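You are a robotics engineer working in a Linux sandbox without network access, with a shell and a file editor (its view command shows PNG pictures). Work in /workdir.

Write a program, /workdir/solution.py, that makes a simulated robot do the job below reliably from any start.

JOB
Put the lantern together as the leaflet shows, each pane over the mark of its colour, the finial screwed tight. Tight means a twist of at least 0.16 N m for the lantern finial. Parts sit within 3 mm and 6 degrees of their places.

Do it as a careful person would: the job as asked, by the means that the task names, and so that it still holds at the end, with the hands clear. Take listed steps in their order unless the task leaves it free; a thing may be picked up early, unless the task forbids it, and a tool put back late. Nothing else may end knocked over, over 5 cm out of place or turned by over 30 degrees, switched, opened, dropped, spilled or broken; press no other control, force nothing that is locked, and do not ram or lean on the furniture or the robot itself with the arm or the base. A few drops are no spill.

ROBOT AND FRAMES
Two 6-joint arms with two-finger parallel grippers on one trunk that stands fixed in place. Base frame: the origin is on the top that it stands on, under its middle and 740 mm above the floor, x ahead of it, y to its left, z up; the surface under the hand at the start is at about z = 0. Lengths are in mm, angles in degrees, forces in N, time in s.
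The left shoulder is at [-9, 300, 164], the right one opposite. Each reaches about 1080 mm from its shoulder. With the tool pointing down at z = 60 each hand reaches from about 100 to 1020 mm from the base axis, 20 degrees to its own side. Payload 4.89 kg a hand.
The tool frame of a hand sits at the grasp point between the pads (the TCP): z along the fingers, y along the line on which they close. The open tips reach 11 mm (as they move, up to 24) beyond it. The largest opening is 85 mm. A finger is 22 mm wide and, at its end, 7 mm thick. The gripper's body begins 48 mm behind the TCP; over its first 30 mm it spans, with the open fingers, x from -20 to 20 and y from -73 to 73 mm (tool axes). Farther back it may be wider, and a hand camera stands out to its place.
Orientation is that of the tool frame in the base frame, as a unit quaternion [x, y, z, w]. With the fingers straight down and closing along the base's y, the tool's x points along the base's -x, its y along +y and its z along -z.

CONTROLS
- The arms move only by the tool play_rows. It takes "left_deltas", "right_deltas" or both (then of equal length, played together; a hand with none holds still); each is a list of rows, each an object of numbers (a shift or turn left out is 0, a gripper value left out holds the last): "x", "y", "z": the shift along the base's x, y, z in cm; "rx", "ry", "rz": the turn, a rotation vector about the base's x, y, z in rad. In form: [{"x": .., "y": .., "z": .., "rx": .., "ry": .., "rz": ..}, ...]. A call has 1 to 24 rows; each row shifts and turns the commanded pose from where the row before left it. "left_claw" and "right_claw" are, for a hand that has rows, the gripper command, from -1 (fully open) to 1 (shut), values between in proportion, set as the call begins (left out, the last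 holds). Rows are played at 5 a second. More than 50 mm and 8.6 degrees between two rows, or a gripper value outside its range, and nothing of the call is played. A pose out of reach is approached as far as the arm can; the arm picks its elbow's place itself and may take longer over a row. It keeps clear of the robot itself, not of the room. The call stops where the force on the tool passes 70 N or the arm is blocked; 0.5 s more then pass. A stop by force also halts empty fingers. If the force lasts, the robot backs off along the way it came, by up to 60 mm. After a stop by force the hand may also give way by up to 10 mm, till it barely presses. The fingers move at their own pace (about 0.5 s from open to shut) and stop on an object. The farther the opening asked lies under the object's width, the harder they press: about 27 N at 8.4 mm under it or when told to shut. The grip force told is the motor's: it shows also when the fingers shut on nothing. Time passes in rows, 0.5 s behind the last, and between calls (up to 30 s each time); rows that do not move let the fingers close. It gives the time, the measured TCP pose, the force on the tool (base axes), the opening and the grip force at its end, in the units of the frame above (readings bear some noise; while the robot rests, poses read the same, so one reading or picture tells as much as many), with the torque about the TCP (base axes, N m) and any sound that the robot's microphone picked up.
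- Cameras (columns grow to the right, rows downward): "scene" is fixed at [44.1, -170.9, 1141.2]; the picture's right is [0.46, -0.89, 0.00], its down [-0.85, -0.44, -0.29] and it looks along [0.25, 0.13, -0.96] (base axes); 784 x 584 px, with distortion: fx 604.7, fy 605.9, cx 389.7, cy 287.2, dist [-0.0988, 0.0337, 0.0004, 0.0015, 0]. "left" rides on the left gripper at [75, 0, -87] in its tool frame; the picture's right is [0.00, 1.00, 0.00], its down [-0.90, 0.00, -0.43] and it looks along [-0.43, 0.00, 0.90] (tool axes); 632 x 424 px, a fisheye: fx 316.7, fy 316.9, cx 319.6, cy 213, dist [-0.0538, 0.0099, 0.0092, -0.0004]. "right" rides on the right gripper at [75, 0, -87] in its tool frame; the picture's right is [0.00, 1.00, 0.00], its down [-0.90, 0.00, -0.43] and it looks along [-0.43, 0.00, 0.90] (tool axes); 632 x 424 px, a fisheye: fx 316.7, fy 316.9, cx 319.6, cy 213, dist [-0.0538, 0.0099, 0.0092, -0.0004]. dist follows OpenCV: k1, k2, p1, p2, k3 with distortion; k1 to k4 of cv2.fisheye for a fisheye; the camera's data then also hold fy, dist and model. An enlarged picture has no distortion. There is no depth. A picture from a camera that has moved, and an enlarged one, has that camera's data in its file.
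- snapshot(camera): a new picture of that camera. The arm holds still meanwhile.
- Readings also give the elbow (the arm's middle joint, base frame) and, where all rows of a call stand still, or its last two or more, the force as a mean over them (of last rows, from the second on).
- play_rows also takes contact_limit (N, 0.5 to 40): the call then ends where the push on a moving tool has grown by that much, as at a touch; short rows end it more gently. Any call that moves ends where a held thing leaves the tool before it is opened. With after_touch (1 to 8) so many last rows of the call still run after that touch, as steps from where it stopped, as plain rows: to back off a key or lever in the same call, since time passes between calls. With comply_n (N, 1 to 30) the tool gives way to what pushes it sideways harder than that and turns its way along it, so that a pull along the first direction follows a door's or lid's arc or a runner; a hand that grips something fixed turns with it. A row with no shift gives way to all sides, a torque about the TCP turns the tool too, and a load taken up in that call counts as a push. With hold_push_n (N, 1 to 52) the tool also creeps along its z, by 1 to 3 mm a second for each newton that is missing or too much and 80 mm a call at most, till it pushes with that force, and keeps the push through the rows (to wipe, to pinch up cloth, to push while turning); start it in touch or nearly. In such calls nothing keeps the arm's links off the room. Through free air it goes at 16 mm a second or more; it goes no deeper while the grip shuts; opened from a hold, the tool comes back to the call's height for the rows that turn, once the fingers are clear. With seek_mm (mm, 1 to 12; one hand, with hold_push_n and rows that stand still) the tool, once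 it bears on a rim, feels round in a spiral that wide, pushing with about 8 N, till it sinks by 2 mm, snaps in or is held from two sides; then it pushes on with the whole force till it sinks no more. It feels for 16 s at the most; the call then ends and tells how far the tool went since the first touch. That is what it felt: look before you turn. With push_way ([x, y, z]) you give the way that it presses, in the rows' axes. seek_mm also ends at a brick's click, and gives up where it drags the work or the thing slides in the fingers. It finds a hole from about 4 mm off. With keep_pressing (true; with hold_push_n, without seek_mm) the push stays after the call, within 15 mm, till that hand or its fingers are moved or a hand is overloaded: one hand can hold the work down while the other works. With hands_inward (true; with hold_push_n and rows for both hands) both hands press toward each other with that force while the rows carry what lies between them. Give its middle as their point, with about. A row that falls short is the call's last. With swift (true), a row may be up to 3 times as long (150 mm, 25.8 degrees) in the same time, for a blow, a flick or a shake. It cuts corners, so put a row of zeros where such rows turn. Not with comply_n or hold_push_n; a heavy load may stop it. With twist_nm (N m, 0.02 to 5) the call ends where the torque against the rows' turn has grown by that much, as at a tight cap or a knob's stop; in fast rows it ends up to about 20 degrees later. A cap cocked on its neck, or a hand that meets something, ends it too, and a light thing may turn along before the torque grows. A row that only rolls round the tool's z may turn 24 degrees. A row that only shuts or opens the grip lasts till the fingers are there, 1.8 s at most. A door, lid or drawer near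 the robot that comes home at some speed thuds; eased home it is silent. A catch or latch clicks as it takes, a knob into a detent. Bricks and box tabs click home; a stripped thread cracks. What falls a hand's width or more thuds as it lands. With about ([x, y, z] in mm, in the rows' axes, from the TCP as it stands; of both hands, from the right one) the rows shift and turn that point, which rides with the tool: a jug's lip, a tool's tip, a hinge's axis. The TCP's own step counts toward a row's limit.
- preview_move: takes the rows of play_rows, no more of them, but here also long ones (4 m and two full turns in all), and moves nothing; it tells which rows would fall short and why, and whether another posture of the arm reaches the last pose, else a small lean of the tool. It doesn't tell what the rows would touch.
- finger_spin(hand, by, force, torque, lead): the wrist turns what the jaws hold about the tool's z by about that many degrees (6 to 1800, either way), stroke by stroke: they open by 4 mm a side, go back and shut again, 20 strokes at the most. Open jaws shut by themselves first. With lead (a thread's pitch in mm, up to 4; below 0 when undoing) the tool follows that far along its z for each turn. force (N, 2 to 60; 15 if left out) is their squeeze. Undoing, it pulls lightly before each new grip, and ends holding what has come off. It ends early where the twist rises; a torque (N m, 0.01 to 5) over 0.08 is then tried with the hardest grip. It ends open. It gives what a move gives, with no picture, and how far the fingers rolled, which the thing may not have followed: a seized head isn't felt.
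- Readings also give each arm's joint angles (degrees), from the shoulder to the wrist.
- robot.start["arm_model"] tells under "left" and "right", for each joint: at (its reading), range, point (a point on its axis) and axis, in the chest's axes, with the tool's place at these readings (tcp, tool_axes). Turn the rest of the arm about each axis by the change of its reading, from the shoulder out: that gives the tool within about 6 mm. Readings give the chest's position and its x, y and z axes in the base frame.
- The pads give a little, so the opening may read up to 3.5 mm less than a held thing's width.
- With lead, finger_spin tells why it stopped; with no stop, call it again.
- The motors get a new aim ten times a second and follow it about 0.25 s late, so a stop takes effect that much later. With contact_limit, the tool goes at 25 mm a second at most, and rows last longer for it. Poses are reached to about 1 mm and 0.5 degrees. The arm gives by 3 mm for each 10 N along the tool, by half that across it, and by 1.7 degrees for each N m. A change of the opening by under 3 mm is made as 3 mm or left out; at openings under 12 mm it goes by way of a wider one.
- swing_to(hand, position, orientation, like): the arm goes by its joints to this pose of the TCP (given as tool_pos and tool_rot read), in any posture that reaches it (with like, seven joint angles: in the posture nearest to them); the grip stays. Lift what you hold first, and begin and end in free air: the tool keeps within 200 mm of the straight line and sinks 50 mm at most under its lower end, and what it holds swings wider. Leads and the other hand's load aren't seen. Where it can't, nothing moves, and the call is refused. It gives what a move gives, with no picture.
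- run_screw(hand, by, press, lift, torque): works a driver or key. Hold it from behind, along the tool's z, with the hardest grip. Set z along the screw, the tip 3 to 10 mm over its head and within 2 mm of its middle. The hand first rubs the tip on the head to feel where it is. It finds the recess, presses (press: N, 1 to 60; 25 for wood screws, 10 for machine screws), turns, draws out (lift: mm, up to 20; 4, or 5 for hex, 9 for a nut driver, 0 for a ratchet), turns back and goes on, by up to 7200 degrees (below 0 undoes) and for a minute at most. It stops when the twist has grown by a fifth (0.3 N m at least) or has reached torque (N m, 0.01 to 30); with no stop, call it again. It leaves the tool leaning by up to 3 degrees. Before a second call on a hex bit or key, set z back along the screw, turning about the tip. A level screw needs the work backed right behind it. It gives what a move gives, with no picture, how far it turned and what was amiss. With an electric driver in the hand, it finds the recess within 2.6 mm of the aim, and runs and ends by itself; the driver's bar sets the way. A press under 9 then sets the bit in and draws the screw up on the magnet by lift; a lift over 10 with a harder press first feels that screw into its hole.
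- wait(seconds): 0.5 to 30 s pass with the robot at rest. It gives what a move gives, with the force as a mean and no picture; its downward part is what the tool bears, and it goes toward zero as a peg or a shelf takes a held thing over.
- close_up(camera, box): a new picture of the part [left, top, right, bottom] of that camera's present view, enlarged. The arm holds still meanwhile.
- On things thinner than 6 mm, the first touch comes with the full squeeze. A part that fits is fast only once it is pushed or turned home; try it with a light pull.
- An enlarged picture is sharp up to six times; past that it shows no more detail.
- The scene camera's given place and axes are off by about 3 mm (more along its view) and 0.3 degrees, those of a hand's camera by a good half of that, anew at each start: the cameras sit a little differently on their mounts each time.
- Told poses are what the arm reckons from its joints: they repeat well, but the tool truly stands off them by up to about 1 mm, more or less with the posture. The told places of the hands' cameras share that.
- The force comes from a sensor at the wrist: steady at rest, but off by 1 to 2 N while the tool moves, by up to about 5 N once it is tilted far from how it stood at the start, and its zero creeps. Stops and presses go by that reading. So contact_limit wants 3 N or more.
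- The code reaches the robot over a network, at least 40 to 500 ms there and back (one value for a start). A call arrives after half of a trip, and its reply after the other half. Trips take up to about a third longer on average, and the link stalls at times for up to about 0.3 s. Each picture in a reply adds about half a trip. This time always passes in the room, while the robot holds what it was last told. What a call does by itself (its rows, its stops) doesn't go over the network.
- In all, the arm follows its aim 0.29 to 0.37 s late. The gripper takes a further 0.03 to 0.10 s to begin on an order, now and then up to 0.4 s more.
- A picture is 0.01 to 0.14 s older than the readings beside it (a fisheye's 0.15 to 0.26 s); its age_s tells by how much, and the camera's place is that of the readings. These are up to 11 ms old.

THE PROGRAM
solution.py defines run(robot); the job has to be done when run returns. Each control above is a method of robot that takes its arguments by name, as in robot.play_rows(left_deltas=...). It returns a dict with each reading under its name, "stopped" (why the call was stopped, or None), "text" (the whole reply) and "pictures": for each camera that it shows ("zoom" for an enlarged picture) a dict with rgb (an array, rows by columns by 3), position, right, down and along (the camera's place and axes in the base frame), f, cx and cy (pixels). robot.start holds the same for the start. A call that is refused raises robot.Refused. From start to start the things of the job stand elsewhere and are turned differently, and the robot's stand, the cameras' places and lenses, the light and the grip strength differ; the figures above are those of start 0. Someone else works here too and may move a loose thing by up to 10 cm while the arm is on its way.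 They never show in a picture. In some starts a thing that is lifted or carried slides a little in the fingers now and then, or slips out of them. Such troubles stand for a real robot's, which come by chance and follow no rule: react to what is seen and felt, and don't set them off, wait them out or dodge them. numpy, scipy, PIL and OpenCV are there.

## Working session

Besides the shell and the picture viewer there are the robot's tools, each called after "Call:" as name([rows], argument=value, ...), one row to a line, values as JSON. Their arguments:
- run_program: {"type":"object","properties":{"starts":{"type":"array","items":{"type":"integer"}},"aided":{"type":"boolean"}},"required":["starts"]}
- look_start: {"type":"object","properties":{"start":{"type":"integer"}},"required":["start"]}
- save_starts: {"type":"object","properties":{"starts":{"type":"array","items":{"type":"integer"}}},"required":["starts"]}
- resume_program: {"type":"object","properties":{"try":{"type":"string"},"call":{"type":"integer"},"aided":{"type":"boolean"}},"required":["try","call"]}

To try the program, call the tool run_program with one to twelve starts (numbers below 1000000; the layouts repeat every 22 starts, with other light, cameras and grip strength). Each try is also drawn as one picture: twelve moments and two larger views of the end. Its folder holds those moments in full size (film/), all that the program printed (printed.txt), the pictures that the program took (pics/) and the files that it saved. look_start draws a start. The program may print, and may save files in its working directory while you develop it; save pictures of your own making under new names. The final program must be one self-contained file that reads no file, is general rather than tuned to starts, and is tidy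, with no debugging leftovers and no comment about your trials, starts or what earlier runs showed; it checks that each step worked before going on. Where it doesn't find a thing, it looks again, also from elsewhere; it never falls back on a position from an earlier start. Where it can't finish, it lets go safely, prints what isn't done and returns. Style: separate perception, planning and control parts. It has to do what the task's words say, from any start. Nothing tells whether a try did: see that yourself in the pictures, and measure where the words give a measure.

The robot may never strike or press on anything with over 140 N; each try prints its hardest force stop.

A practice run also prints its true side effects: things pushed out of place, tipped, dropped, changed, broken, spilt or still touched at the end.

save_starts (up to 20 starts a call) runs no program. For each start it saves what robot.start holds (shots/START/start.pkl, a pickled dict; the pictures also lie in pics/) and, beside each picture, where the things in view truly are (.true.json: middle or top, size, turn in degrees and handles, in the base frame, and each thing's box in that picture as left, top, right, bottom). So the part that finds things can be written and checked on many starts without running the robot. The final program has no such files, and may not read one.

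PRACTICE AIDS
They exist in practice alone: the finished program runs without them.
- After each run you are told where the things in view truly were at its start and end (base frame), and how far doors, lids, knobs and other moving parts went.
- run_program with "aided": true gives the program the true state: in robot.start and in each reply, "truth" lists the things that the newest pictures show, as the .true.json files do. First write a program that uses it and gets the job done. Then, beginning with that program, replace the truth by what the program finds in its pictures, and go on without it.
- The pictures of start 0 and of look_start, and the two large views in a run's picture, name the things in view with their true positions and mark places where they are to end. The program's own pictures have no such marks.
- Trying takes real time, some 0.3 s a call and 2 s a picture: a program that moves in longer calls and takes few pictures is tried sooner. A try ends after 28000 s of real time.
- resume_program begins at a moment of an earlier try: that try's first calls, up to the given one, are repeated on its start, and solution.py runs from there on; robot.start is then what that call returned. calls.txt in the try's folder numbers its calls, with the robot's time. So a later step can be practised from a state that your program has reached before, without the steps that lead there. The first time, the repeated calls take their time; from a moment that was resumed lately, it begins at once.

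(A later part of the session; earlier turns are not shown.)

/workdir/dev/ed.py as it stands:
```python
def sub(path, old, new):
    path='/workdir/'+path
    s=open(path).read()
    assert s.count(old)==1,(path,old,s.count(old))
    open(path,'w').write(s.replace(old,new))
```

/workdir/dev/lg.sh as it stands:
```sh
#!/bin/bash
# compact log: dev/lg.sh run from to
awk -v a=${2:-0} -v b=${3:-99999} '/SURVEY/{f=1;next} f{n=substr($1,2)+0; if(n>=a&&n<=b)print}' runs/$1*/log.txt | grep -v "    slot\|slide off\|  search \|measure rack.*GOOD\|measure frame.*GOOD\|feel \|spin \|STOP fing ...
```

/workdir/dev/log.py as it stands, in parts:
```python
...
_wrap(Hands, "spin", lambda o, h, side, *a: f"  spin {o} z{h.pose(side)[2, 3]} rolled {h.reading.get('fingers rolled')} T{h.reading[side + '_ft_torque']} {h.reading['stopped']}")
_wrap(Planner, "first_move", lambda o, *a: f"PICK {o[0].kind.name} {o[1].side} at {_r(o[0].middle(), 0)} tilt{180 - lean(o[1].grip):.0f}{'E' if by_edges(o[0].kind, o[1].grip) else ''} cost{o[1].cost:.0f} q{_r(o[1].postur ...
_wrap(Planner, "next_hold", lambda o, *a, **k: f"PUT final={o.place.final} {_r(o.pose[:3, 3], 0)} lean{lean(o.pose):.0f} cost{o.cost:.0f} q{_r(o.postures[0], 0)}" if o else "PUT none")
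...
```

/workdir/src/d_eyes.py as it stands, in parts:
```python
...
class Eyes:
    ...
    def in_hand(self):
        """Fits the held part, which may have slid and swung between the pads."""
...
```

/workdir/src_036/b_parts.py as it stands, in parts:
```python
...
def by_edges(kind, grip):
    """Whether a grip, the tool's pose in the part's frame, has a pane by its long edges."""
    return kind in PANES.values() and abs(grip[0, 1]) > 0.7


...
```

Call:
run_program(starts=[265,267,269,271,274,281], aided=true)

```text
start 265: the program crashed; ended at 670 s after 230 calls; force stops 0; side effects: none; picture: runs/037_start265/film.png
truly, at the start (base frame, mm): lantern frame middle [188.0, -96.0, 58.0], turned 95.0 degrees; lantern pane middle [202.0, -342.0, 58.0], turned -8.0 degrees; lantern pane middle [189.0, 106.0, 58.0], turned 3.0 degrees; lantern roof middle [272.0, 370.0, 61.0], turned 97.0 degrees; lantern pane middle [191.0, 58.0, 58.0], turned 3.0 degrees; lantern pane middle [208.0, -295.0, 58.0], turned -8.0 degrees; lantern candle middle [309.0, -133.0, 36.0], turned -14.0 degrees; lantern pane middle [186.0, 154.0, 58.0], turned 3.0 degrees; lantern pane middle [196.0, -390.0, 58.0], turned -8.0 degrees; lantern pane middle [184.0, 202.0, 58.0], turned 3.0 degrees; candle cup middle [328.0, -290.0, 15.0], turned -146.0 degrees; lantern pane middle [189.0, -437.0, 58.0], turned -8.0 degrees; lantern finial middle [326.0, -610.0, 13.0], turned 41.0 degrees; leaflet middle [549.0, -13.0, 133.0], turned -102.0 degrees
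truly, at the end (base frame, mm): lantern frame middle [188.0, -96.0, 58.0], turned 95.0 degrees; lantern pane middle [202.0, -342.0, 58.0], turned -8.0 degrees; lantern pane middle [189.0, 106.0, 58.0], turned 3.0 degrees; lantern roof middle [272.0, 370.0, 61.0], turned 97.0 degrees; lantern pane middle [191.0, 58.0, 58.0], turned 3.0 degrees; lantern pane middle [208.0, -295.0, 58.0], turned -8.0 degrees; lantern candle middle [188.0, -96.0, 65.0], turned 12.0 degrees; lantern pane middle [186.0, 154.0, 58.0], turned 3.0 degrees; lantern pane middle [196.0, -390.0, 58.0], turned -8.0 degrees; lantern pane middle [184.0, 202.0, 58.0], turned 3.0 degrees; candle cup middle [188.0, -95.0, 39.0], turned 85.0 degrees; lantern pane middle [189.0, -437.0, 58.0], turned -8.0 degrees; lantern finial middle [326.0, -610.0, 13.0], turned 41.0 degrees; pane holder middle [188.0, 130.0, 14.0], turned -87.0 degrees; pane holder middle [199.0, -366.0, 14.0], turned -98.0 degrees; leaflet middle [549.0, -13.0, 133.0], turned -102.0 degrees
Traceback (most recent call last):
  File "solution.py", line 2089, in run
    fitter._fetch(kind)
    ~~~~~~~~~~~~~^^^^^^
  File "solution.py", line 2004, in outer
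    out = inner(*a, **k)
  File "solution.py", line 1857, in _fetch
    move = self.mover.planner().first_move(self.room.loose(kind))
  File "solution.py", line 2011, in outer
    text = after(out, *a, **k)
  File "solution.py", line 2055, in <lambda>
    _wrap(Planner, "first_move", lambda o, *a: f"PICK {o[0].kind.name} {o[1].side} at {_r(o[0].middle(), 0)} tilt{180 - lean(o[1].grip):.0f}{'E' * by_edges(o[0].kind, o[1].grip)} cost{o[1].cost:.0f} q{_r(o[1].postures[0], 0)} t={_time.time() - _ST['t0']:.0f}" if o else "PICK none")
                                                                                                                                             ~~~~^~~~~~~~~~~~~~~~~~~~~~~~~~~~~~~~
TypeError: can't multiply sequence by non-int of type 'numpy.bool'

start 267: the program crashed; ended at 622 s after 181 calls; force stops 0; side effects: none; picture: runs/037_start267/film.png
truly, at the start (base frame, mm): lantern frame middle [404.0, 7.0, 58.0], turned 4.0 degrees; lantern pane middle [138.0, -178.0, 58.0], turned 23.0 degrees; lantern pane middle [247.0, 109.0, 58.0], turned 8.0 degrees; lantern roof middle [359.0, 456.0, 61.0], turned -108.0 degrees; lantern pane middle [253.0, 62.0, 58.0], turned 8.0 degrees; lantern pane middle [120.0, -133.0, 58.0], turned 23.0 degrees; lantern candle middle [369.0, -303.0, 36.0], turned 153.0 degrees; lantern pane middle [240.0, 157.0, 58.0], turned 8.0 degrees; lantern pane middle [157.0, -222.0, 58.0], turned 23.0 degrees; lantern pane middle [233.0, 204.0, 58.0], turned 8.0 degrees; candle cup middle [362.0, -426.0, 15.0], turned -70.0 degrees; lantern dome middle [323.0, -125.0, 17.0], turned -3.0 degrees; lantern pane middle [175.0, -266.0, 58.0], turned 23.0 degrees; lantern finial middle [496.0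, -372.0, 13.0], turned -56.0 degrees; leaflet middle [648.0, -34.0, 133.0], turned -91.0 degrees
truly, at the end (base frame, mm): lantern frame middle [404.0, 7.0, 58.0], turned 4.0 degrees; lantern pane middle [138.0, -178.0, 58.0], turned 23.0 degrees; lantern pane middle [247.0, 109.0, 58.0], turned 8.0 degrees; lantern roof middle [359.0, 456.0, 61.0], turned -108.0 degrees; lantern pane middle [253.0, 62.0, 58.0], turned 8.0 degrees; lantern pane middle [120.0, -133.0, 58.0], turned 23.0 degrees; lantern candle middle [404.0, 6.0, 65.0], turned -164.0 degrees; lantern pane middle [240.0, 157.0, 58.0], turned 8.0 degrees; lantern pane middle [157.0, -222.0, 58.0], turned 23.0 degrees; lantern pane middle [233.0, 204.0, 58.0], turned 8.0 degrees; candle cup middle [404.0, 7.0, 39.0], turned 76.0 degrees; lantern dome middle [323.0, -125.0, 17.0], turned -3.0 degrees; lantern pane middle [175.0, -266.0, 58.0], turned 23.0 degrees; lantern finial middle [496.0, -372.0, 13.0], turned -56.0 degrees; leaflet middle [648.0, -34.0, 133.0], turned -91.0 degrees; pane holder middle [243.0, 133.0, 14.0], turned -82.0 degrees
Traceback (most recent call last):
  File "solution.py", line 2089, in run
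    fitter._fetch(kind)
    ~~~~~~~~~~~~~^^^^^^
  File "solution.py", line 2004, in outer
    out = inner(*a, **k)
  File "solution.py", line 1857, in _fetch
    move = self.mover.planner().first_move(self.room.loose(kind))
  File "solution.py", line 2011, in outer
    text = after(out, *a, **k)
  File "solution.py", line 2055, in <lambda>
    _wrap(Planner, "first_move", lambda o, *a: f"PICK {o[0].kind.name} {o[1].side} at {_r(o[0].middle(), 0)} tilt{180 - lean(o[1].grip):.0f}{'E' * by_edges(o[0].kind, o[1].grip)} cost{o[1].cost:.0f} q{_r(o[1].postures[0], 0)} t={_time.time() - _ST['t0']:.0f}" if o else "PICK none")
                                                                                                                                             ~~~~^~~~~~~~~~~~~~~~~~~~~~~~~~~~~~~~
TypeError: can't multiply sequence by non-int of type 'numpy.bool'

start 269: the program crashed; ended at 1273 s after 418 calls; force stops 0; side effects: none; picture: runs/037_start269/film.png
truly, at the start (base frame, mm): lantern frame middle [287.0, 85.0, 58.0], turned -95.0 degrees; lantern pane middle [340.0, -95.0, 58.0], turned -11.0 degrees; lantern pane middle [205.0, 276.0, 58.0], turned -10.0 degrees; lantern roof middle [363.0, 527.0, 61.0], turned -8.0 degrees; lantern pane middle [196.0, 229.0, 58.0], turned -10.0 degrees; lantern pane middle [349.0, -47.0, 58.0], turned -11.0 degrees; lantern candle middle [198.0, -367.0, 36.0], turned 54.0 degrees; lantern pane middle [213.0, 323.0, 58.0], turned -10.0 degrees; lantern pane middle [331.0, -142.0, 58.0], turned -11.0 degrees; lantern pane middle [222.0, 370.0, 58.0], turned -10.0 degrees; candle cup middle [519.0, -87.0, 15.0], turned -39.0 degrees; lantern dome middle [300.0, -390.0, 17.0], turned -73.0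 degrees; lantern pane middle [323.0, -189.0, 58.0], turned -11.0 degrees; lantern finial middle [115.0, -183.0, 13.0], turned 64.0 degrees; leaflet middle [607.0, 186.0, 133.0], turned -82.0 degrees; pane holder middle [209.0, 300.0, 14.0], turned -100.0 degrees
truly, at the end (base frame, mm): lantern frame middle [287.0, 85.0, 58.0], turned -95.0 degrees; lantern pane middle [340.0, -95.0, 58.0], turned -11.0 degrees; lantern pane middle [205.0, 276.0, 58.0], turned -10.0 degrees; lantern roof middle [363.0, 527.0, 61.0], turned -8.0 degrees; lantern pane middle [196.0, 229.0, 58.0], turned -10.0 degrees; lantern pane middle [349.0, -47.0, 58.0], turned -11.0 degrees; lantern candle middle [163.0, -378.0, 13.0], turned -176.0 degrees; lantern pane middle [213.0, 323.0, 58.0], turned -10.0 degrees; lantern pane middle [331.0, -142.0, 58.0], turned -11.0 degrees; lantern pane middle [222.0, 370.0, 58.0], turned -10.0 degrees; candle cup middle [287.0, 86.0, 39.0], turned -15.0 degrees; lantern dome middle [300.0, -390.0, 17.0], turned -73.0 degrees; lantern pane middle [323.0, -189.0, 58.0], turned -11.0 degrees; lantern finial middle [115.0, -183.0, 13.0], turned 64.0 degrees; pane holder middle [336.0, -118.0, 14.0], turned -101.0 degrees
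candle: it could not be taken where it was
candle: it could not be taken where it was
candle: the fingers did not close on it
candle: the fingers did not close on it
candle: the fingers did not close on it
candle: the fingers did not close on it
candle: the fingers did not close on it
candle: stopped in row 2 (left hand): the arm was blocked (arm near the robot's body); the commanded pose is now the measured one
candle: the fingers did not close on it
candle: the fingers did not close on it
candle: stopped in row 2 (left hand): the arm was blocked (arm near the robot's body); the commanded pose is now the measured one
candle: the fingers did not close on it
candle: the fingers did not close on it
candle: the fingers did not close on it
candle: stopped in row 2 (left hand): the arm was blocked (arm near the robot's body); the commanded pose is now the measured one
candle: the fingers did not close on it
candle: the fingers did not close on it
candle: the fingers did not close on it
candle: the fingers did not close on it
candle: the fingers did not close on it
Traceback (most recent call last):
  File "solution.py", line 2089, in run
    fitter._fetch(kind)
    ~~~~~~~~~~~~~^^^^^^
  File "solution.py", line 2004, in outer
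    out = inner(*a, **k)
  File "solution.py", line 1857, in _fetch
    move = self.mover.planner().first_move(self.room.loose(kind))
  File "solution.py", line 2011, in outer
    text = after(out, *a, **k)
  File "solution.py", line 2055, in <lambda>
    _wrap(Planner, "first_move", lambda o, *a: f"PICK {o[0].kind.name} {o[1].side} at {_r(o[0].middle(), 0)} tilt{180 - lean(o[1].grip):.0f}{'E' * by_edges(o[0].kind, o[1].grip)} cost{o[1].cost:.0f} q{_r(o[1].postures[0], 0)} t={_time.time() - _ST['t0']:.0f}" if o else "PICK none")
                                                                                                                                             ~~~~^~~~~~~~~~~~~~~~~~~~~~~~~~~~~~~~
TypeError: can't multiply sequence by non-int of type 'numpy.bool'

start 271: the program crashed; ended at 589 s after 219 calls; force stops 0; side effects: none; picture: runs/037_start271/film.png
truly, at the start (base frame, mm): lantern frame middle [243.0, 174.0, 58.0], turned -86.0 degrees; lantern pane middle [280.0, 3.0, 58.0], turned -3.0 degrees; lantern pane middle [187.0, 360.0, 58.0], turned -16.0 degrees; lantern roof middle [193.0, 654.0, 61.0], turned 84.0 degrees; lantern pane middle [174.0, 313.0, 58.0], turned -16.0 degrees; lantern pane middle [282.0, 51.0, 58.0], turned -3.0 degrees; lantern candle middle [324.0, -238.0, 36.0], turned 141.0 degrees; lantern pane middle [200.0, 406.0, 58.0], turned -16.0 degrees; lantern pane middle [278.0, -45.0, 58.0], turned -3.0 degrees; lantern pane middle [213.0, 452.0, 58.0], turned -16.0 degrees; candle cup middle [489.0, -9.0, 15.0], turned -163.0 degrees; lantern dome middle [416.0, -206.0, 17.0], turned 170.0 degrees; lantern pane middle [275.0, -93.0, 58.0], turned -3.0 degrees; lantern finial middle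 [85.0, -2.0, 13.0], turned -136.0 degrees; leaflet middle [530.0, 323.0, 133.0], turned -93.0 degrees; pane holder middle [279.0, -21.0, 14.0], turned -93.0 degrees
truly, at the end (base frame, mm): lantern frame middle [243.0, 174.0, 58.0], turned -86.0 degrees; lantern pane middle [280.0, 3.0, 58.0], turned -3.0 degrees; lantern pane middle [187.0, 360.0, 58.0], turned -16.0 degrees; lantern roof middle [193.0, 654.0, 61.0], turned 84.0 degrees; lantern pane middle [174.0, 313.0, 58.0], turned -16.0 degrees; lantern pane middle [282.0, 51.0, 58.0], turned -3.0 degrees; lantern candle middle [243.0, 174.0, 65.0], turned 48.0 degrees; lantern pane middle [200.0, 406.0, 58.0], turned -16.0 degrees; lantern pane middle [278.0, -45.0, 58.0], turned -3.0 degrees; lantern pane middle [213.0, 452.0, 58.0], turned -16.0 degrees; candle cup middle [242.0, 174.0, 39.0], turned -133.0 degrees; lantern dome middle [416.0, -206.0, 17.0], turned 170.0 degrees; lantern pane middle [275.0, -93.0, 58.0], turned -3.0 degrees; lantern finial middle [85.0, -2.0, 13.0], turned -136.0 degrees; pane holder middle [279.0, -21.0, 14.0], turned -93.0 degrees; pane holder middle [194.0, 383.0, 14.0], turned -106.0 degrees
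Traceback (most recent call last):
  File "solution.py", line 2089, in run
    fitter._fetch(kind)
    ~~~~~~~~~~~~~^^^^^^
  File "solution.py", line 2004, in outer
    out = inner(*a, **k)
  File "solution.py", line 1857, in _fetch
    move = self.mover.planner().first_move(self.room.loose(kind))
  File "solution.py", line 2011, in outer
    text = after(out, *a, **k)
  File "solution.py", line 2055, in <lambda>
    _wrap(Planner, "first_move", lambda o, *a: f"PICK {o[0].kind.name} {o[1].side} at {_r(o[0].middle(), 0)} tilt{180 - lean(o[1].grip):.0f}{'E' * by_edges(o[0].kind, o[1].grip)} cost{o[1].cost:.0f} q{_r(o[1].postures[0], 0)} t={_time.time() - _ST['t0']:.0f}" if o else "PICK none")
                                                                                                                                             ~~~~^~~~~~~~~~~~~~~~~~~~~~~~~~~~~~~~
TypeError: can't multiply sequence by non-int of type 'numpy.bool'

start 274: the program crashed; ended at 515 s after 205 calls; force stops 0; side effects: none; picture: runs/037_start274/film.png
truly, at the start (base frame, mm): lantern frame middle [218.0, 208.0, 58.0], turned 55.0 degrees; lantern pane middle [224.0, -7.0, 58.0], turned -6.0 degrees; lantern pane middle [275.0, 401.0, 58.0], turned 0.0 degrees; lantern roof middle [200.0, 649.0, 61.0], turned 7.0 degrees; lantern pane middle [275.0, 353.0, 58.0], turned 0.0 degrees; lantern pane middle [229.0, 40.0, 58.0], turned -6.0 degrees; lantern candle middle [510.0, -313.0, 36.0], turned 9.0 degrees; lantern pane middle [275.0, 449.0, 58.0], turned 0.0 degrees; lantern pane middle [219.0, -55.0, 58.0], turned -6.0 degrees; lantern pane middle [275.0, 497.0, 58.0], turned 0.0 degrees; candle cup middle [499.0, -39.0, 15.0], turned 178.0 degrees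; lantern dome middle [417.0, -226.0, 17.0], turned -39.0 degrees; lantern pane middle [215.0, -103.0, 58.0], turned -6.0 degrees; lantern finial middle [412.0, 8.0, 13.0], turned -43.0 degrees; pane holder middle [275.0, 425.0, 14.0], turned -90.0 degrees; pane holder middle [222.0, -31.0, 14.0], turned -96.0 degrees
truly, at the end (base frame, mm): lantern frame middle [218.0, 208.0, 58.0], turned 55.0 degrees; lantern pane middle [224.0, -7.0, 58.0], turned -6.0 degrees; lantern pane middle [275.0, 401.0, 58.0], turned 0.0 degrees; lantern roof middle [200.0, 649.0, 61.0], turned 7.0 degrees; lantern pane middle [275.0, 353.0, 58.0], turned 0.0 degrees; lantern pane middle [229.0, 40.0, 58.0], turned -6.0 degrees; lantern candle middle [219.0, 208.0, 65.0], turned 147.0 degrees; lantern pane middle [275.0, 449.0, 58.0], turned 0.0 degrees; lantern pane middle [219.0, -55.0, 58.0], turned -6.0 degrees; lantern pane middle [275.0, 497.0, 58.0], turned 0.0 degrees; candle cup middle [218.0, 208.0, 39.0], turned 166.0 degrees; lantern dome middle [417.0, -226.0, 17.0], turned -39.0 degrees; lantern pane middle [215.0, -103.0, 58.0], turned -6.0 degrees; lantern finial middle [412.0, 8.0, 13.0], turned -43.0 degrees; pane holder middle [275.0, 425.0, 14.0], turned -90.0 degrees; pane holder middle [222.0, -31.0, 14.0], turned -96.0 degrees
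Traceback (most recent call last):
  File "solution.py", line 2089, in run
    fitter._fetch(kind)
    ~~~~~~~~~~~~~^^^^^^
  File "solution.py", line 2004, in outer
    out = inner(*a, **k)
  File "solution.py", line 1857, in _fetch
    move = self.mover.planner().first_move(self.room.loose(kind))
  File "solution.py", line 2011, in outer
    text = after(out, *a, **k)
  File "solution.py", line 2055, in <lambda>
    _wrap(Planner, "first_move", lambda o, *a: f"PICK {o[0].kind.name} {o[1].side} at {_r(o[0].middle(), 0)} tilt{180 - lean(o[1].grip):.0f}{'E' * by_edges(o[0].kind, o[1].grip)} cost{o[1].cost:.0f} q{_r(o[1].postures[0], 0)} t={_time.time() - _ST['t0']:.0f}" if o else "PICK none")
                                                                                                                                             ~~~~^~~~~~~~~~~~~~~~~~~~~~~~~~~~~~~~
TypeError: can't multiply sequence by non-int of type 'numpy.bool'

start 281: the program crashed; ended at 664 s after 216 calls; force stops 0; side effects: none; picture: runs/037_start281/film.png
truly, at the start (base frame, mm): lantern frame middle [356.0, 42.0, 58.0], turned -104.0 degrees; lantern pane middle [169.0, -168.0, 58.0], turned 33.0 degrees; lantern pane middle [267.0, 260.0, 58.0], turned -20.0 degrees; lantern roof middle [360.0, 551.0, 61.0], turned -178.0 degrees; lantern pane middle [251.0, 215.0, 58.0], turned -20.0 degrees; lantern pane middle [143.0, -128.0, 58.0], turned 33.0 degrees; lantern candle middle [327.0, -257.0, 36.0], turned -23.0 degrees; lantern pane middle [283.0, 305.0, 58.0], turned -20.0 degrees; lantern pane middle [195.0, -209.0, 58.0], turned 33.0 degrees; lantern pane middle [299.0, 350.0, 58.0], turned -20.0 degrees; candle cup middle [196.0, -355.0, 15.0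], turned 158.0 degrees; lantern dome middle [355.0, -461.0, 17.0], turned 172.0 degrees; lantern pane middle [221.0, -249.0, 58.0], turned 33.0 degrees; lantern finial middle [334.0, -345.0, 13.0], turned -37.0 degrees; leaflet middle [574.0, -59.0, 133.0], turned -92.0 degrees
truly, at the end (base frame, mm): lantern frame middle [356.0, 42.0, 58.0], turned -104.0 degrees; lantern pane middle [169.0, -168.0, 58.0], turned 33.0 degrees; lantern pane middle [267.0, 260.0, 58.0], turned -20.0 degrees; lantern roof middle [360.0, 551.0, 61.0], turned -178.0 degrees; lantern pane middle [251.0, 215.0, 58.0], turned -20.0 degrees; lantern pane middle [143.0, -128.0, 58.0], turned 33.0 degrees; lantern candle middle [355.0, 42.0, 65.0], turned 18.0 degrees; lantern pane middle [283.0, 305.0, 58.0], turned -20.0 degrees; lantern pane middle [195.0, -209.0, 58.0], turned 33.0 degrees; lantern pane middle [299.0, 350.0, 58.0], turned -20.0 degrees; candle cup middle [355.0, 42.0, 39.0], turned -88.0 degrees; lantern dome middle [355.0, -461.0, 17.0], turned 172.0 degrees; lantern pane middle [221.0, -249.0, 58.0], turned 33.0 degrees; lantern finial middle [334.0, -345.0, 13.0], turned -37.0 degrees; leaflet middle [574.0, -59.0, 133.0], turned -92.0 degrees; pane holder middle [275.0, 283.0, 14.0], turned -110.0 degrees
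Traceback (most recent call last):
  File "solution.py", line 2089, in run
    fitter._fetch(kind)
    ~~~~~~~~~~~~~^^^^^^
  File "solution.py", line 2004, in outer
    out = inner(*a, **k)
  File "solution.py", line 1857, in _fetch
    move = self.mover.planner().first_move(self.room.loose(kind))
  File "solution.py", line 2011, in outer
    text = after(out, *a, **k)
  File "solution.py", line 2055, in <lambda>
    _wrap(Planner, "first_move", lambda o, *a: f"PICK {o[0].kind.name} {o[1].side} at {_r(o[0].middle(), 0)} tilt{180 - lean(o[1].grip):.0f}{'E' * by_edges(o[0].kind, o[1].grip)} cost{o[1].cost:.0f} q{_r(o[1].postures[0], 0)} t={_time.time() - _ST['t0']:.0f}" if o else "PICK none")
                                                                                                                                             ~~~~^~~~~~~~~~~~~~~~~~~~~~~~~~~~~~~~
TypeError: can't multiply sequence by non-int of type 'numpy.bool'
```

```bash
cd /workdir && python3 - <<'E'
exec(open('/workdir/dev/ed.py').read())
sub('dev/log.py',"{'E' * by_edges(o[0].kind, o[1].grip)}","{'E' if by_edges(o[0].kind, o[1].grip) else ''}")
E
grep -c "if by_edges" dev/log.py
cat > dev/lq.sh <<'E'
#!/bin/bash
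# only the notable lines
/workdir/dev/lg.sh "$@" | grep -v "measure.*GOOD err\[-\?[01][^,]*,-\?[01][^,]*,-\?[01]\|in_hand.*GOOD err\[-\?[01][^,]*,-\?[01][^,]*,-\?[012]\|sink h-\|sink h[01]\.\|measure frame\|fallen1\|fallen3.* bad\|^ *File\|^    \|^Traceback\|^$" | awk '/fallen3/{n=$1; if(n==p)next; p=n} {print}' | cut -c1-135
E
chmod +x dev/lq.sh; for s in 265 267 271 274 281; do echo "===== $s"; dev/lq.sh 037_start$s; done
```

```text
1
===== 265
[74] PICK cup left at [329,-288,15] tilt0 t=227
[86] DROP cup
[99]   fallen3 cup [344.1,-353.8,17.5] yaw-73.1 lean91.3 s0.80 p0.94 v1.00 m105 GOOD err[0.1,1.2,-0.5] T(yaw-164 tilt91)
[103] DRAG cup left [344,-354,17] by [86,14] tilt0
[113]   wipe off[-0.8,-0.2,-29]
[131]   fallen3 cup [364.7,-353.2,17.4] yaw-73.5 lean90.9 s0.81 p0.93 v1.00 m102 GOOD err[0.7,0.8,-0.6] T(yaw-163 tilt91)
[131] PICK cup left at [365,-353,17] tilt90 t=531
[140] PUT final=False [350,55,18] lean90
[148] PICK cup left at [350,40,18] tilt40 t=652
[155] PUT final=False [350,40,0] lean0
[163] PICK cup left at [350,40,15] tilt0 t=718
[171] PUT final=True [188,-95,24] lean0
[183] DONE cup
[183] PICK candle left at [310,-131,33] tilt0 t=809
[195] DROP candle
[209]   fallen3 candle [318.3,-216.6,35.1] yaw-11.9 lean0.1 s0.94 p1.00 v1.00 m129 GOOD err[0.3,0.4,1.6] T(yaw-11 tilt0)
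[209] PICK candle left at [318,-217,35] tilt0 t=945
[218] PUT final=True [187,-95,29] lean0
[230] DONE candle
[230]   !_fetch TypeError can't multiply sequence by non-int of type 'numpy.bool'
[230] Traceback (most recent call last):
TypeError: can't multiply sequence by non-int of type 'numpy.bool'
===== 267
[55] PICK cup left at [361,-425,15] tilt0 t=194
[67] DROP cup
[82]   fallen3 cup [280.1,-356.8,14.9] yaw0.6 lean179.8 s0.85 p0.99 v1.00 m143 GOOD err[-72.9,39.2,-91.1] T(yaw-81 tilt4)
[82] PICK cup right at [280,-357,15] tilt135 t=364
[84]   measure cup [280,-357.1,14.6] yaw0.4 lean179.8 s0.89 p1.00 v1.00 m146 GOOD err[-73,38.9,-91.4] T(yaw-81 tilt4)
[89] PUT final=False [422,233,18] lean90
[98] PICK cup left at [430,220,18] tilt40 t=502
[107] PUT final=False [530,320,0] lean0
[116] PICK cup left at [530,320,15] tilt0 t=584
[123] PUT final=True [403,7,24] lean0
[135] DONE cup
[135] PICK candle left at [369,-302,33] tilt0 t=671
[145] DROP candle
[161]   fallen3 candle [398.5,-261.4,35.1] yaw-0.4 lean0.1 s0.94 p1.00 v1.00 m128 GOOD err[-1.5,0.6,1.6] T(yaw166 tilt0)
[161] PICK candle right at [399,-261,35] tilt0 t=812
[168] PUT final=True [405,7,29] lean0
[181] DONE candle
[181]   !_fetch TypeError can't multiply sequence by non-int of type 'numpy.bool'
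[181] Traceback (most recent call last):
TypeError: can't multiply sequence by non-int of type 'numpy.bool'
===== 271
[82] PICK cup right at [491,-8,15] tilt0 t=235
[92] DROP cup
[107]   fallen3 cup [500.5,-25.1,15.5] yaw2.8 lean0.3 s0.91 p0.99 v1.00 m177 GOOD err[0.5,0.9,0.5] T(yaw-160 tilt0)
[107] PICK cup right at [501,-25,16] tilt0 t=357
[114] PUT final=True [243,174,24] lean0
[125] DONE cup
[125] PICK candle left at [326,-237,33] tilt0 t=433
[138] DROP candle
[153]   fallen3 candle [316.2,-264.4,35.1] yaw0.4 lean0.2 s0.94 p1.00 v1.00 m129 GOOD err[1.2,0.6,1.6] T(yaw124 tilt0)
[157] DRAG candle right [316,-264,35] by [-106,24] tilt0
[165]   wipe off[-0.3,0.3,-24.3]
[181]   fallen3 candle [271.2,-248.9,13.7] yaw162.9 lean89.9 s0.77 p1.00 v0.96 m92 GOOD err[-0.2,0.8,0.7] T(yaw73 tilt90)
[181] PICK candle left at [271,-249,14] tilt50 t=709
[185]   measure candle [269.1,-248.1,13.5] yaw162.9 lean89.9 s0.90 p1.00 v1.00 m159 GOOD err[-2.3,1.7,0.5] T(yaw73 tilt90)
[190] PUT final=False [450,-40,0] lean0
[192]   in_hand d[1.5,0.5,2.1,0.8,-1.1,-0.2] candle [449.9,-38.7,123.1] yaw89.8 lean1.2 s0.59 p0.95 v1.00 m47 GOOD err[-0,0.3,5.6] T(ya
[198]   sink h6.1 candle
[200] PICK candle left at [450,-40,33] tilt0 t=820
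[207] PUT final=True [243,174,30] lean0
[219] DONE candle
[219]   !_fetch TypeError can't multiply sequence by non-int of type 'numpy.bool'
[219] Traceback (most recent call last):
TypeError: can't multiply sequence by non-int of type 'numpy.bool'
===== 274
[73] DRAG frame right [219,208,58] by [10,-17] tilt0
[86] DRAG frame right [218,208,58] by [10,-17] tilt0
[96] DRAG frame right [218,208,58] by [10,-17] tilt0
[106] DRAG frame right [218,208,58] by [13,-15] tilt0
[116] PICK cup right at [495,-40,15] tilt0 t=332
[126] DROP cup
[140]   fallen3 cup [521,-9.3,15.5] yaw1.4 lean0.1 s0.96 p1.00 v1.00 m194 GOOD err[-0,-1.3,0.5] T(yaw172 tilt0)
[140] PICK cup right at [521,-9,15] tilt0 t=451
[147] PUT final=True [218,208,24] lean0
[158] DONE cup
[158] PICK candle right at [511,-314,33] tilt0 t=531
[169] DROP candle
[183]   fallen3 candle [496.4,-331,35.3] yaw1.0 lean0.1 s0.72 p1.00 v1.00 m77 GOOD err[-0.6,-1,1.8] T(yaw5 tilt0)
[183] PICK candle right at [496,-331,35] tilt0 t=667
[190] PUT final=True [218,208,30] lean0
[205] DONE candle
[205]   !_fetch TypeError can't multiply sequence by non-int of type 'numpy.bool'
[205] Traceback (most recent call last):
TypeError: can't multiply sequence by non-int of type 'numpy.bool'
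===== 281
[59] PICK cup left at [197,-355,15] tilt0 t=178
[72] DROP cup
[86]   fallen3 cup [213.2,-355.7,17.1] yaw-127.7 lean91.1 s0.72 p0.97 v1.00 m90 GOOD err[0.2,0.3,-0.9] T(yaw142 tilt91)
[90] DRAG cup left [213,-356,17] by [37,16] tilt0
[101]   wipe off[0,0.6,-3.5]
[117]   fallen3 cup [226.4,-358.6,18.6] yaw-124.3 lean91.7 s0.80 p0.97 v1.00 m93 GOOD err[0.4,0.4,0.6] T(yaw146 tilt92)
[117] PICK cup left at [226,-359,19] tilt90 t=486
[126] PUT final=False [142,93,18] lean90
[134] PICK cup left at [150,80,18] tilt40 t=605
[141] PUT final=False [510,280,0] lean0
[150] PICK cup left at [510,280,15] tilt0 t=682
[157] PUT final=True [356,42,24] lean0
[169] DONE cup
[169] PICK candle left at [329,-257,33] tilt0 t=762
[180] DROP candle
[194]   fallen3 candle [330.8,-269.5,35.3] yaw58.8 lean0.0 s0.93 p1.00 v1.00 m126 GOOD err[0.8,-0.5,1.8] T(yaw-24 tilt0)
[194] PICK candle left at [331,-270,35] tilt0 t=896
[203] PUT final=True [356,43,29] lean0
[216] DONE candle
[216]   !_fetch TypeError can't multiply sequence by non-int of type 'numpy.bool'
[216] Traceback (most recent call last):
TypeError: can't multiply sequence by non-int of type 'numpy.bool'
```

```bash
cd /workdir && awk '/DROP candle/{f=1} f' runs/037_start269/log.txt | grep -v "  search \|fallen1" | cut -c1-165 | head -60
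```

```text
[158] DROP candle
[172]   fallen3 candle [190.5, -429.3, 13.3] yaw-106.5 lean89.2 s0.74 p1.00 v0.91 m84 GOOD pic166 err[0.8, -0.7, 0.3] T(yaw-17 tilt90)
[172]   fallen3 candle [190.1, -430.7, 13.3] yaw73.3 lean90.6 s0.73 p0.95 v1.00 m95 GOOD pic169 err[1.8, 2.7, 0.3] T(yaw-17 tilt90)
[172]   fallen3 candle [190.1, -430.7, 13.3] yaw73.3 lean90.7 s0.75 p0.95 v1.00 m102 GOOD pic172 err[1.8, 2.7, 0.3] T(yaw-17 tilt90)
[176]   measure candle [190.1, -430.9, 13.4] yaw73.5 lean90.7 s0.82 p0.88 v1.00 m119 GOOD pic176 err[1.8, 2.5, 0.4] T(yaw-17 tilt90)
[176] DRAG candle left [190.0, -431.0, 13.0] by [20.0, 151.0] tilt25
[180]   measure candle [189.1, -429.8, 13.4] yaw73.0 lean90.7 s0.79 p1.00 v0.93 m92 GOOD pic180 err[0.8, 3.6, 0.3] T(yaw-17 tilt90)
[181]   grip 0 -> 0.0
[182]   slide off[0.4, -0.4, 0.6] 0.20
[184]     feel left touched=True off[0.9, -0.8, 23.3] F[-0.8, 0.0, 1.0]
[186]   wipe off[0.1, 0.1, -25.4] F[-1.6, -2.2, 5.0]
[187]   slide off[0.3, 0.6, -1.9] 0.47
[189]   grip 85.0 -> 85.2
[206]   fallen3 candle [182.4, -410.6, 13.3] yaw-90.6 lean90.3 s0.69 p0.95 v0.97 m76 GOOD pic198 err[0.4, -1.1, 0.3] T(yaw0 tilt90)
[206]   fallen3 candle [182.4, -412.0, 13.3] yaw89.7 lean90.1 s0.70 p0.93 v0.97 m76 GOOD pic202 err[0.4, 2.5, 0.3] T(yaw0 tilt90)
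[206]   fallen3 candle [182.5, -411.6, 13.4] yaw-91.0 lean90.9 s0.70 p0.95 v0.96 m78 GOOD pic206 err[0.4, -2.1, 0.3] T(yaw0 tilt90)
[206] PICK none
[211]   measure candle [182.4, -410.3, 13.4] yaw-90.9 lean90.9 s0.74 p1.00 v0.92 m87 GOOD pic211 err[0.3, -0.8, 0.3] T(yaw0 tilt90)
[211] DRAG candle left [182.0, -410.0, 13.0] by [28.0, 130.0] tilt25
[215]   measure candle [181.6, -410.7, 13.4] yaw-91.0 lean90.9 s0.75 p0.97 v0.95 m84 GOOD pic215 err[-0.4, -1.2, 0.3] T(yaw0 tilt90)
[216]   grip 0 -> 0.0
[219]     feel left touched=True off[0.9, 0.2, 19.4] F[0.0, 0.1, 2.0]
[221]   wipe off[-0.0, 0.1, -21.7] F[-0.6, -3.2, 4.9]
[222]   slide off[-0.1, 0.7, -2.3] 0.31
[223]   slide off[-0.6, 0.1, 0.3] 0.44
[224]   grip 85.0 -> 85.2
[224]   !_fetch Setback it could not be taken where it was
[241]   fallen3 candle [170.5, -388.8, 12.3] yaw-88.9 lean89.3 s0.78 p0.98 v0.96 m101 GOOD pic233 err[0.5, -1.3, -0.7] T(yaw1 tilt90)
[241]   fallen3 candle [170.6, -390.7, 12.5] yaw90.8 lean90.3 s0.74 p0.97 v0.97 m89 GOOD pic237 err[0.6, 1.8, -0.6] T(yaw1 tilt90)
[241]   fallen3 candle [170.5, -388.8, 12.3] yaw-88.9 lean89.3 s0.78 p0.98 v0.96 m101 GOOD pic241 err[0.5, -1.3, -0.7] T(yaw1 tilt90)
[241] PICK none
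[246]   measure candle [170.6, -388.7, 12.3] yaw-89.0 lean89.3 s0.81 p0.97 v0.92 m101 GOOD pic246 err[0.6, -1.2, -0.6] T(yaw1 tilt90)
[246] DRAG candle left [171.0, -389.0, 12.0] by [39.0, 109.0] tilt25
[250]   measure candle [169.6, -387.8, 12.5] yaw-89.0 lean89.3 s0.79 p0.90 v0.95 m88 GOOD pic250 err[-0.4, -0.3, -0.5] T(yaw1 tilt90)
[251]   grip 0 -> 0.0
[252]   slide off[-0.5, 0.0, -0.2] 0.26
[254]     feel left touched=True off[1.1, 0.2, 20.5] F[0.2, 0.1, 1.4]
[256]   wipe off[0.7, -2.2, -21.9] F[-0.9, -3.0, 4.5]
[257]   slide off[-0.3, 1.5, -1.5] 0.40
[258]   slide off[-0.0, -0.5, -0.4] 0.15
[259]   grip 85.0 -> 85.2
[259]   !_fetch Setback it could not be taken where it was
[278]   fallen3 candle [163.3, -378.2, 12.2] yaw94.9 lean90.6 s0.75 p0.89 v0.95 m85 GOOD pic273 err[0.1, 2.3, -0.8] T(yaw-176 tilt90)
[278]   fallen3 candle [163.2, -376.4, 12.3] yaw-86.7 lean91.5 s0.70 p0.92 v0.96 m76 GOOD pic276 err[0.3, -0.9, -0.8] T(yaw-176 tilt90)
[278]   fallen3 candle [163.3, -378.2, 12.2] yaw95.0 lean90.7 s0.72 p0.89 v0.95 m78 GOOD pic278 err[0.0, 2.3, -0.8] T(yaw-176 tilt90)
[278] PICK candle left at [163.0, -378.0, 12.0] tilt45 cost35 q[69.0, 46.0, 102.0, 193.0, 78.0, -12.0] t=1318
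[283]   measure candle [162.8, -376.3, 13.2] yaw94.4 lean90.6 s0.87 p1.00 v1.00 m153 GOOD pic283 err[-0.4, 4.2, 0.2] T(yaw-176 tilt90)
[284]   slide off[4.2, -2.8, 1.7] 0.85
[286]     feel left touched=False off[4.2, -2.8, 71.6] F[-1.5, 0.5, 0.4]
[287]   grip 0 -> 0.0
[288]   grip 44.52531438176976 -> 44.4
[289]   slide off[4.1, -2.3, 1.5] 0.85
[289]   !_fetch Setback the fingers did not close on it
[289] PICK candle left at [163.0, -376.0, 13.0] tilt45 cost31 q[69.0, 46.0, 103.0, 193.0, 78.0, -12.0] t=1368
[291]   measure candle [162.8, -375.9, 13.1] yaw94.4 lean90.6 s0.87 p1.00 v1.00 m150 GOOD pic291 err[-0.4, 4.6, 0.1] T(yaw-176 tilt90)
[292]   slide off[2.8, -2.2, 1.4] 0.48
[294]     feel left touched=False off[2.8, -2.2, 71.3] F[-1.7, 0.5, 0.4]
[295]   grip 0 -> 0.0
[296]   grip 46.69541395377655 -> 46.4
[297]   slide off[0.9, -0.7, 0.2] 0.48
```

```bash
cd /workdir; ls; wc -l src/*; cat build.sh
```

```text
build.sh
dev
mk.sh
mont.py
pics
runs
shots
solution.py
src
src_034
src_036
start0
truth.py
  237 src/a_geometry.py
  179 src/b_parts.py
  360 src/c_vision.py
  117 src/d_eyes.py
  109 src/e_arm.py
  184 src/f_room.py
  259 src/g_plan.py
  166 src/h_control.py
  337 src/i_job.py
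 1948 total
#!/bin/bash
cd /workdir && cat src/[a-z]_*.py "$@" > solution.py && python3 -c "import ast;ast.parse(open('solution.py').read())"
```

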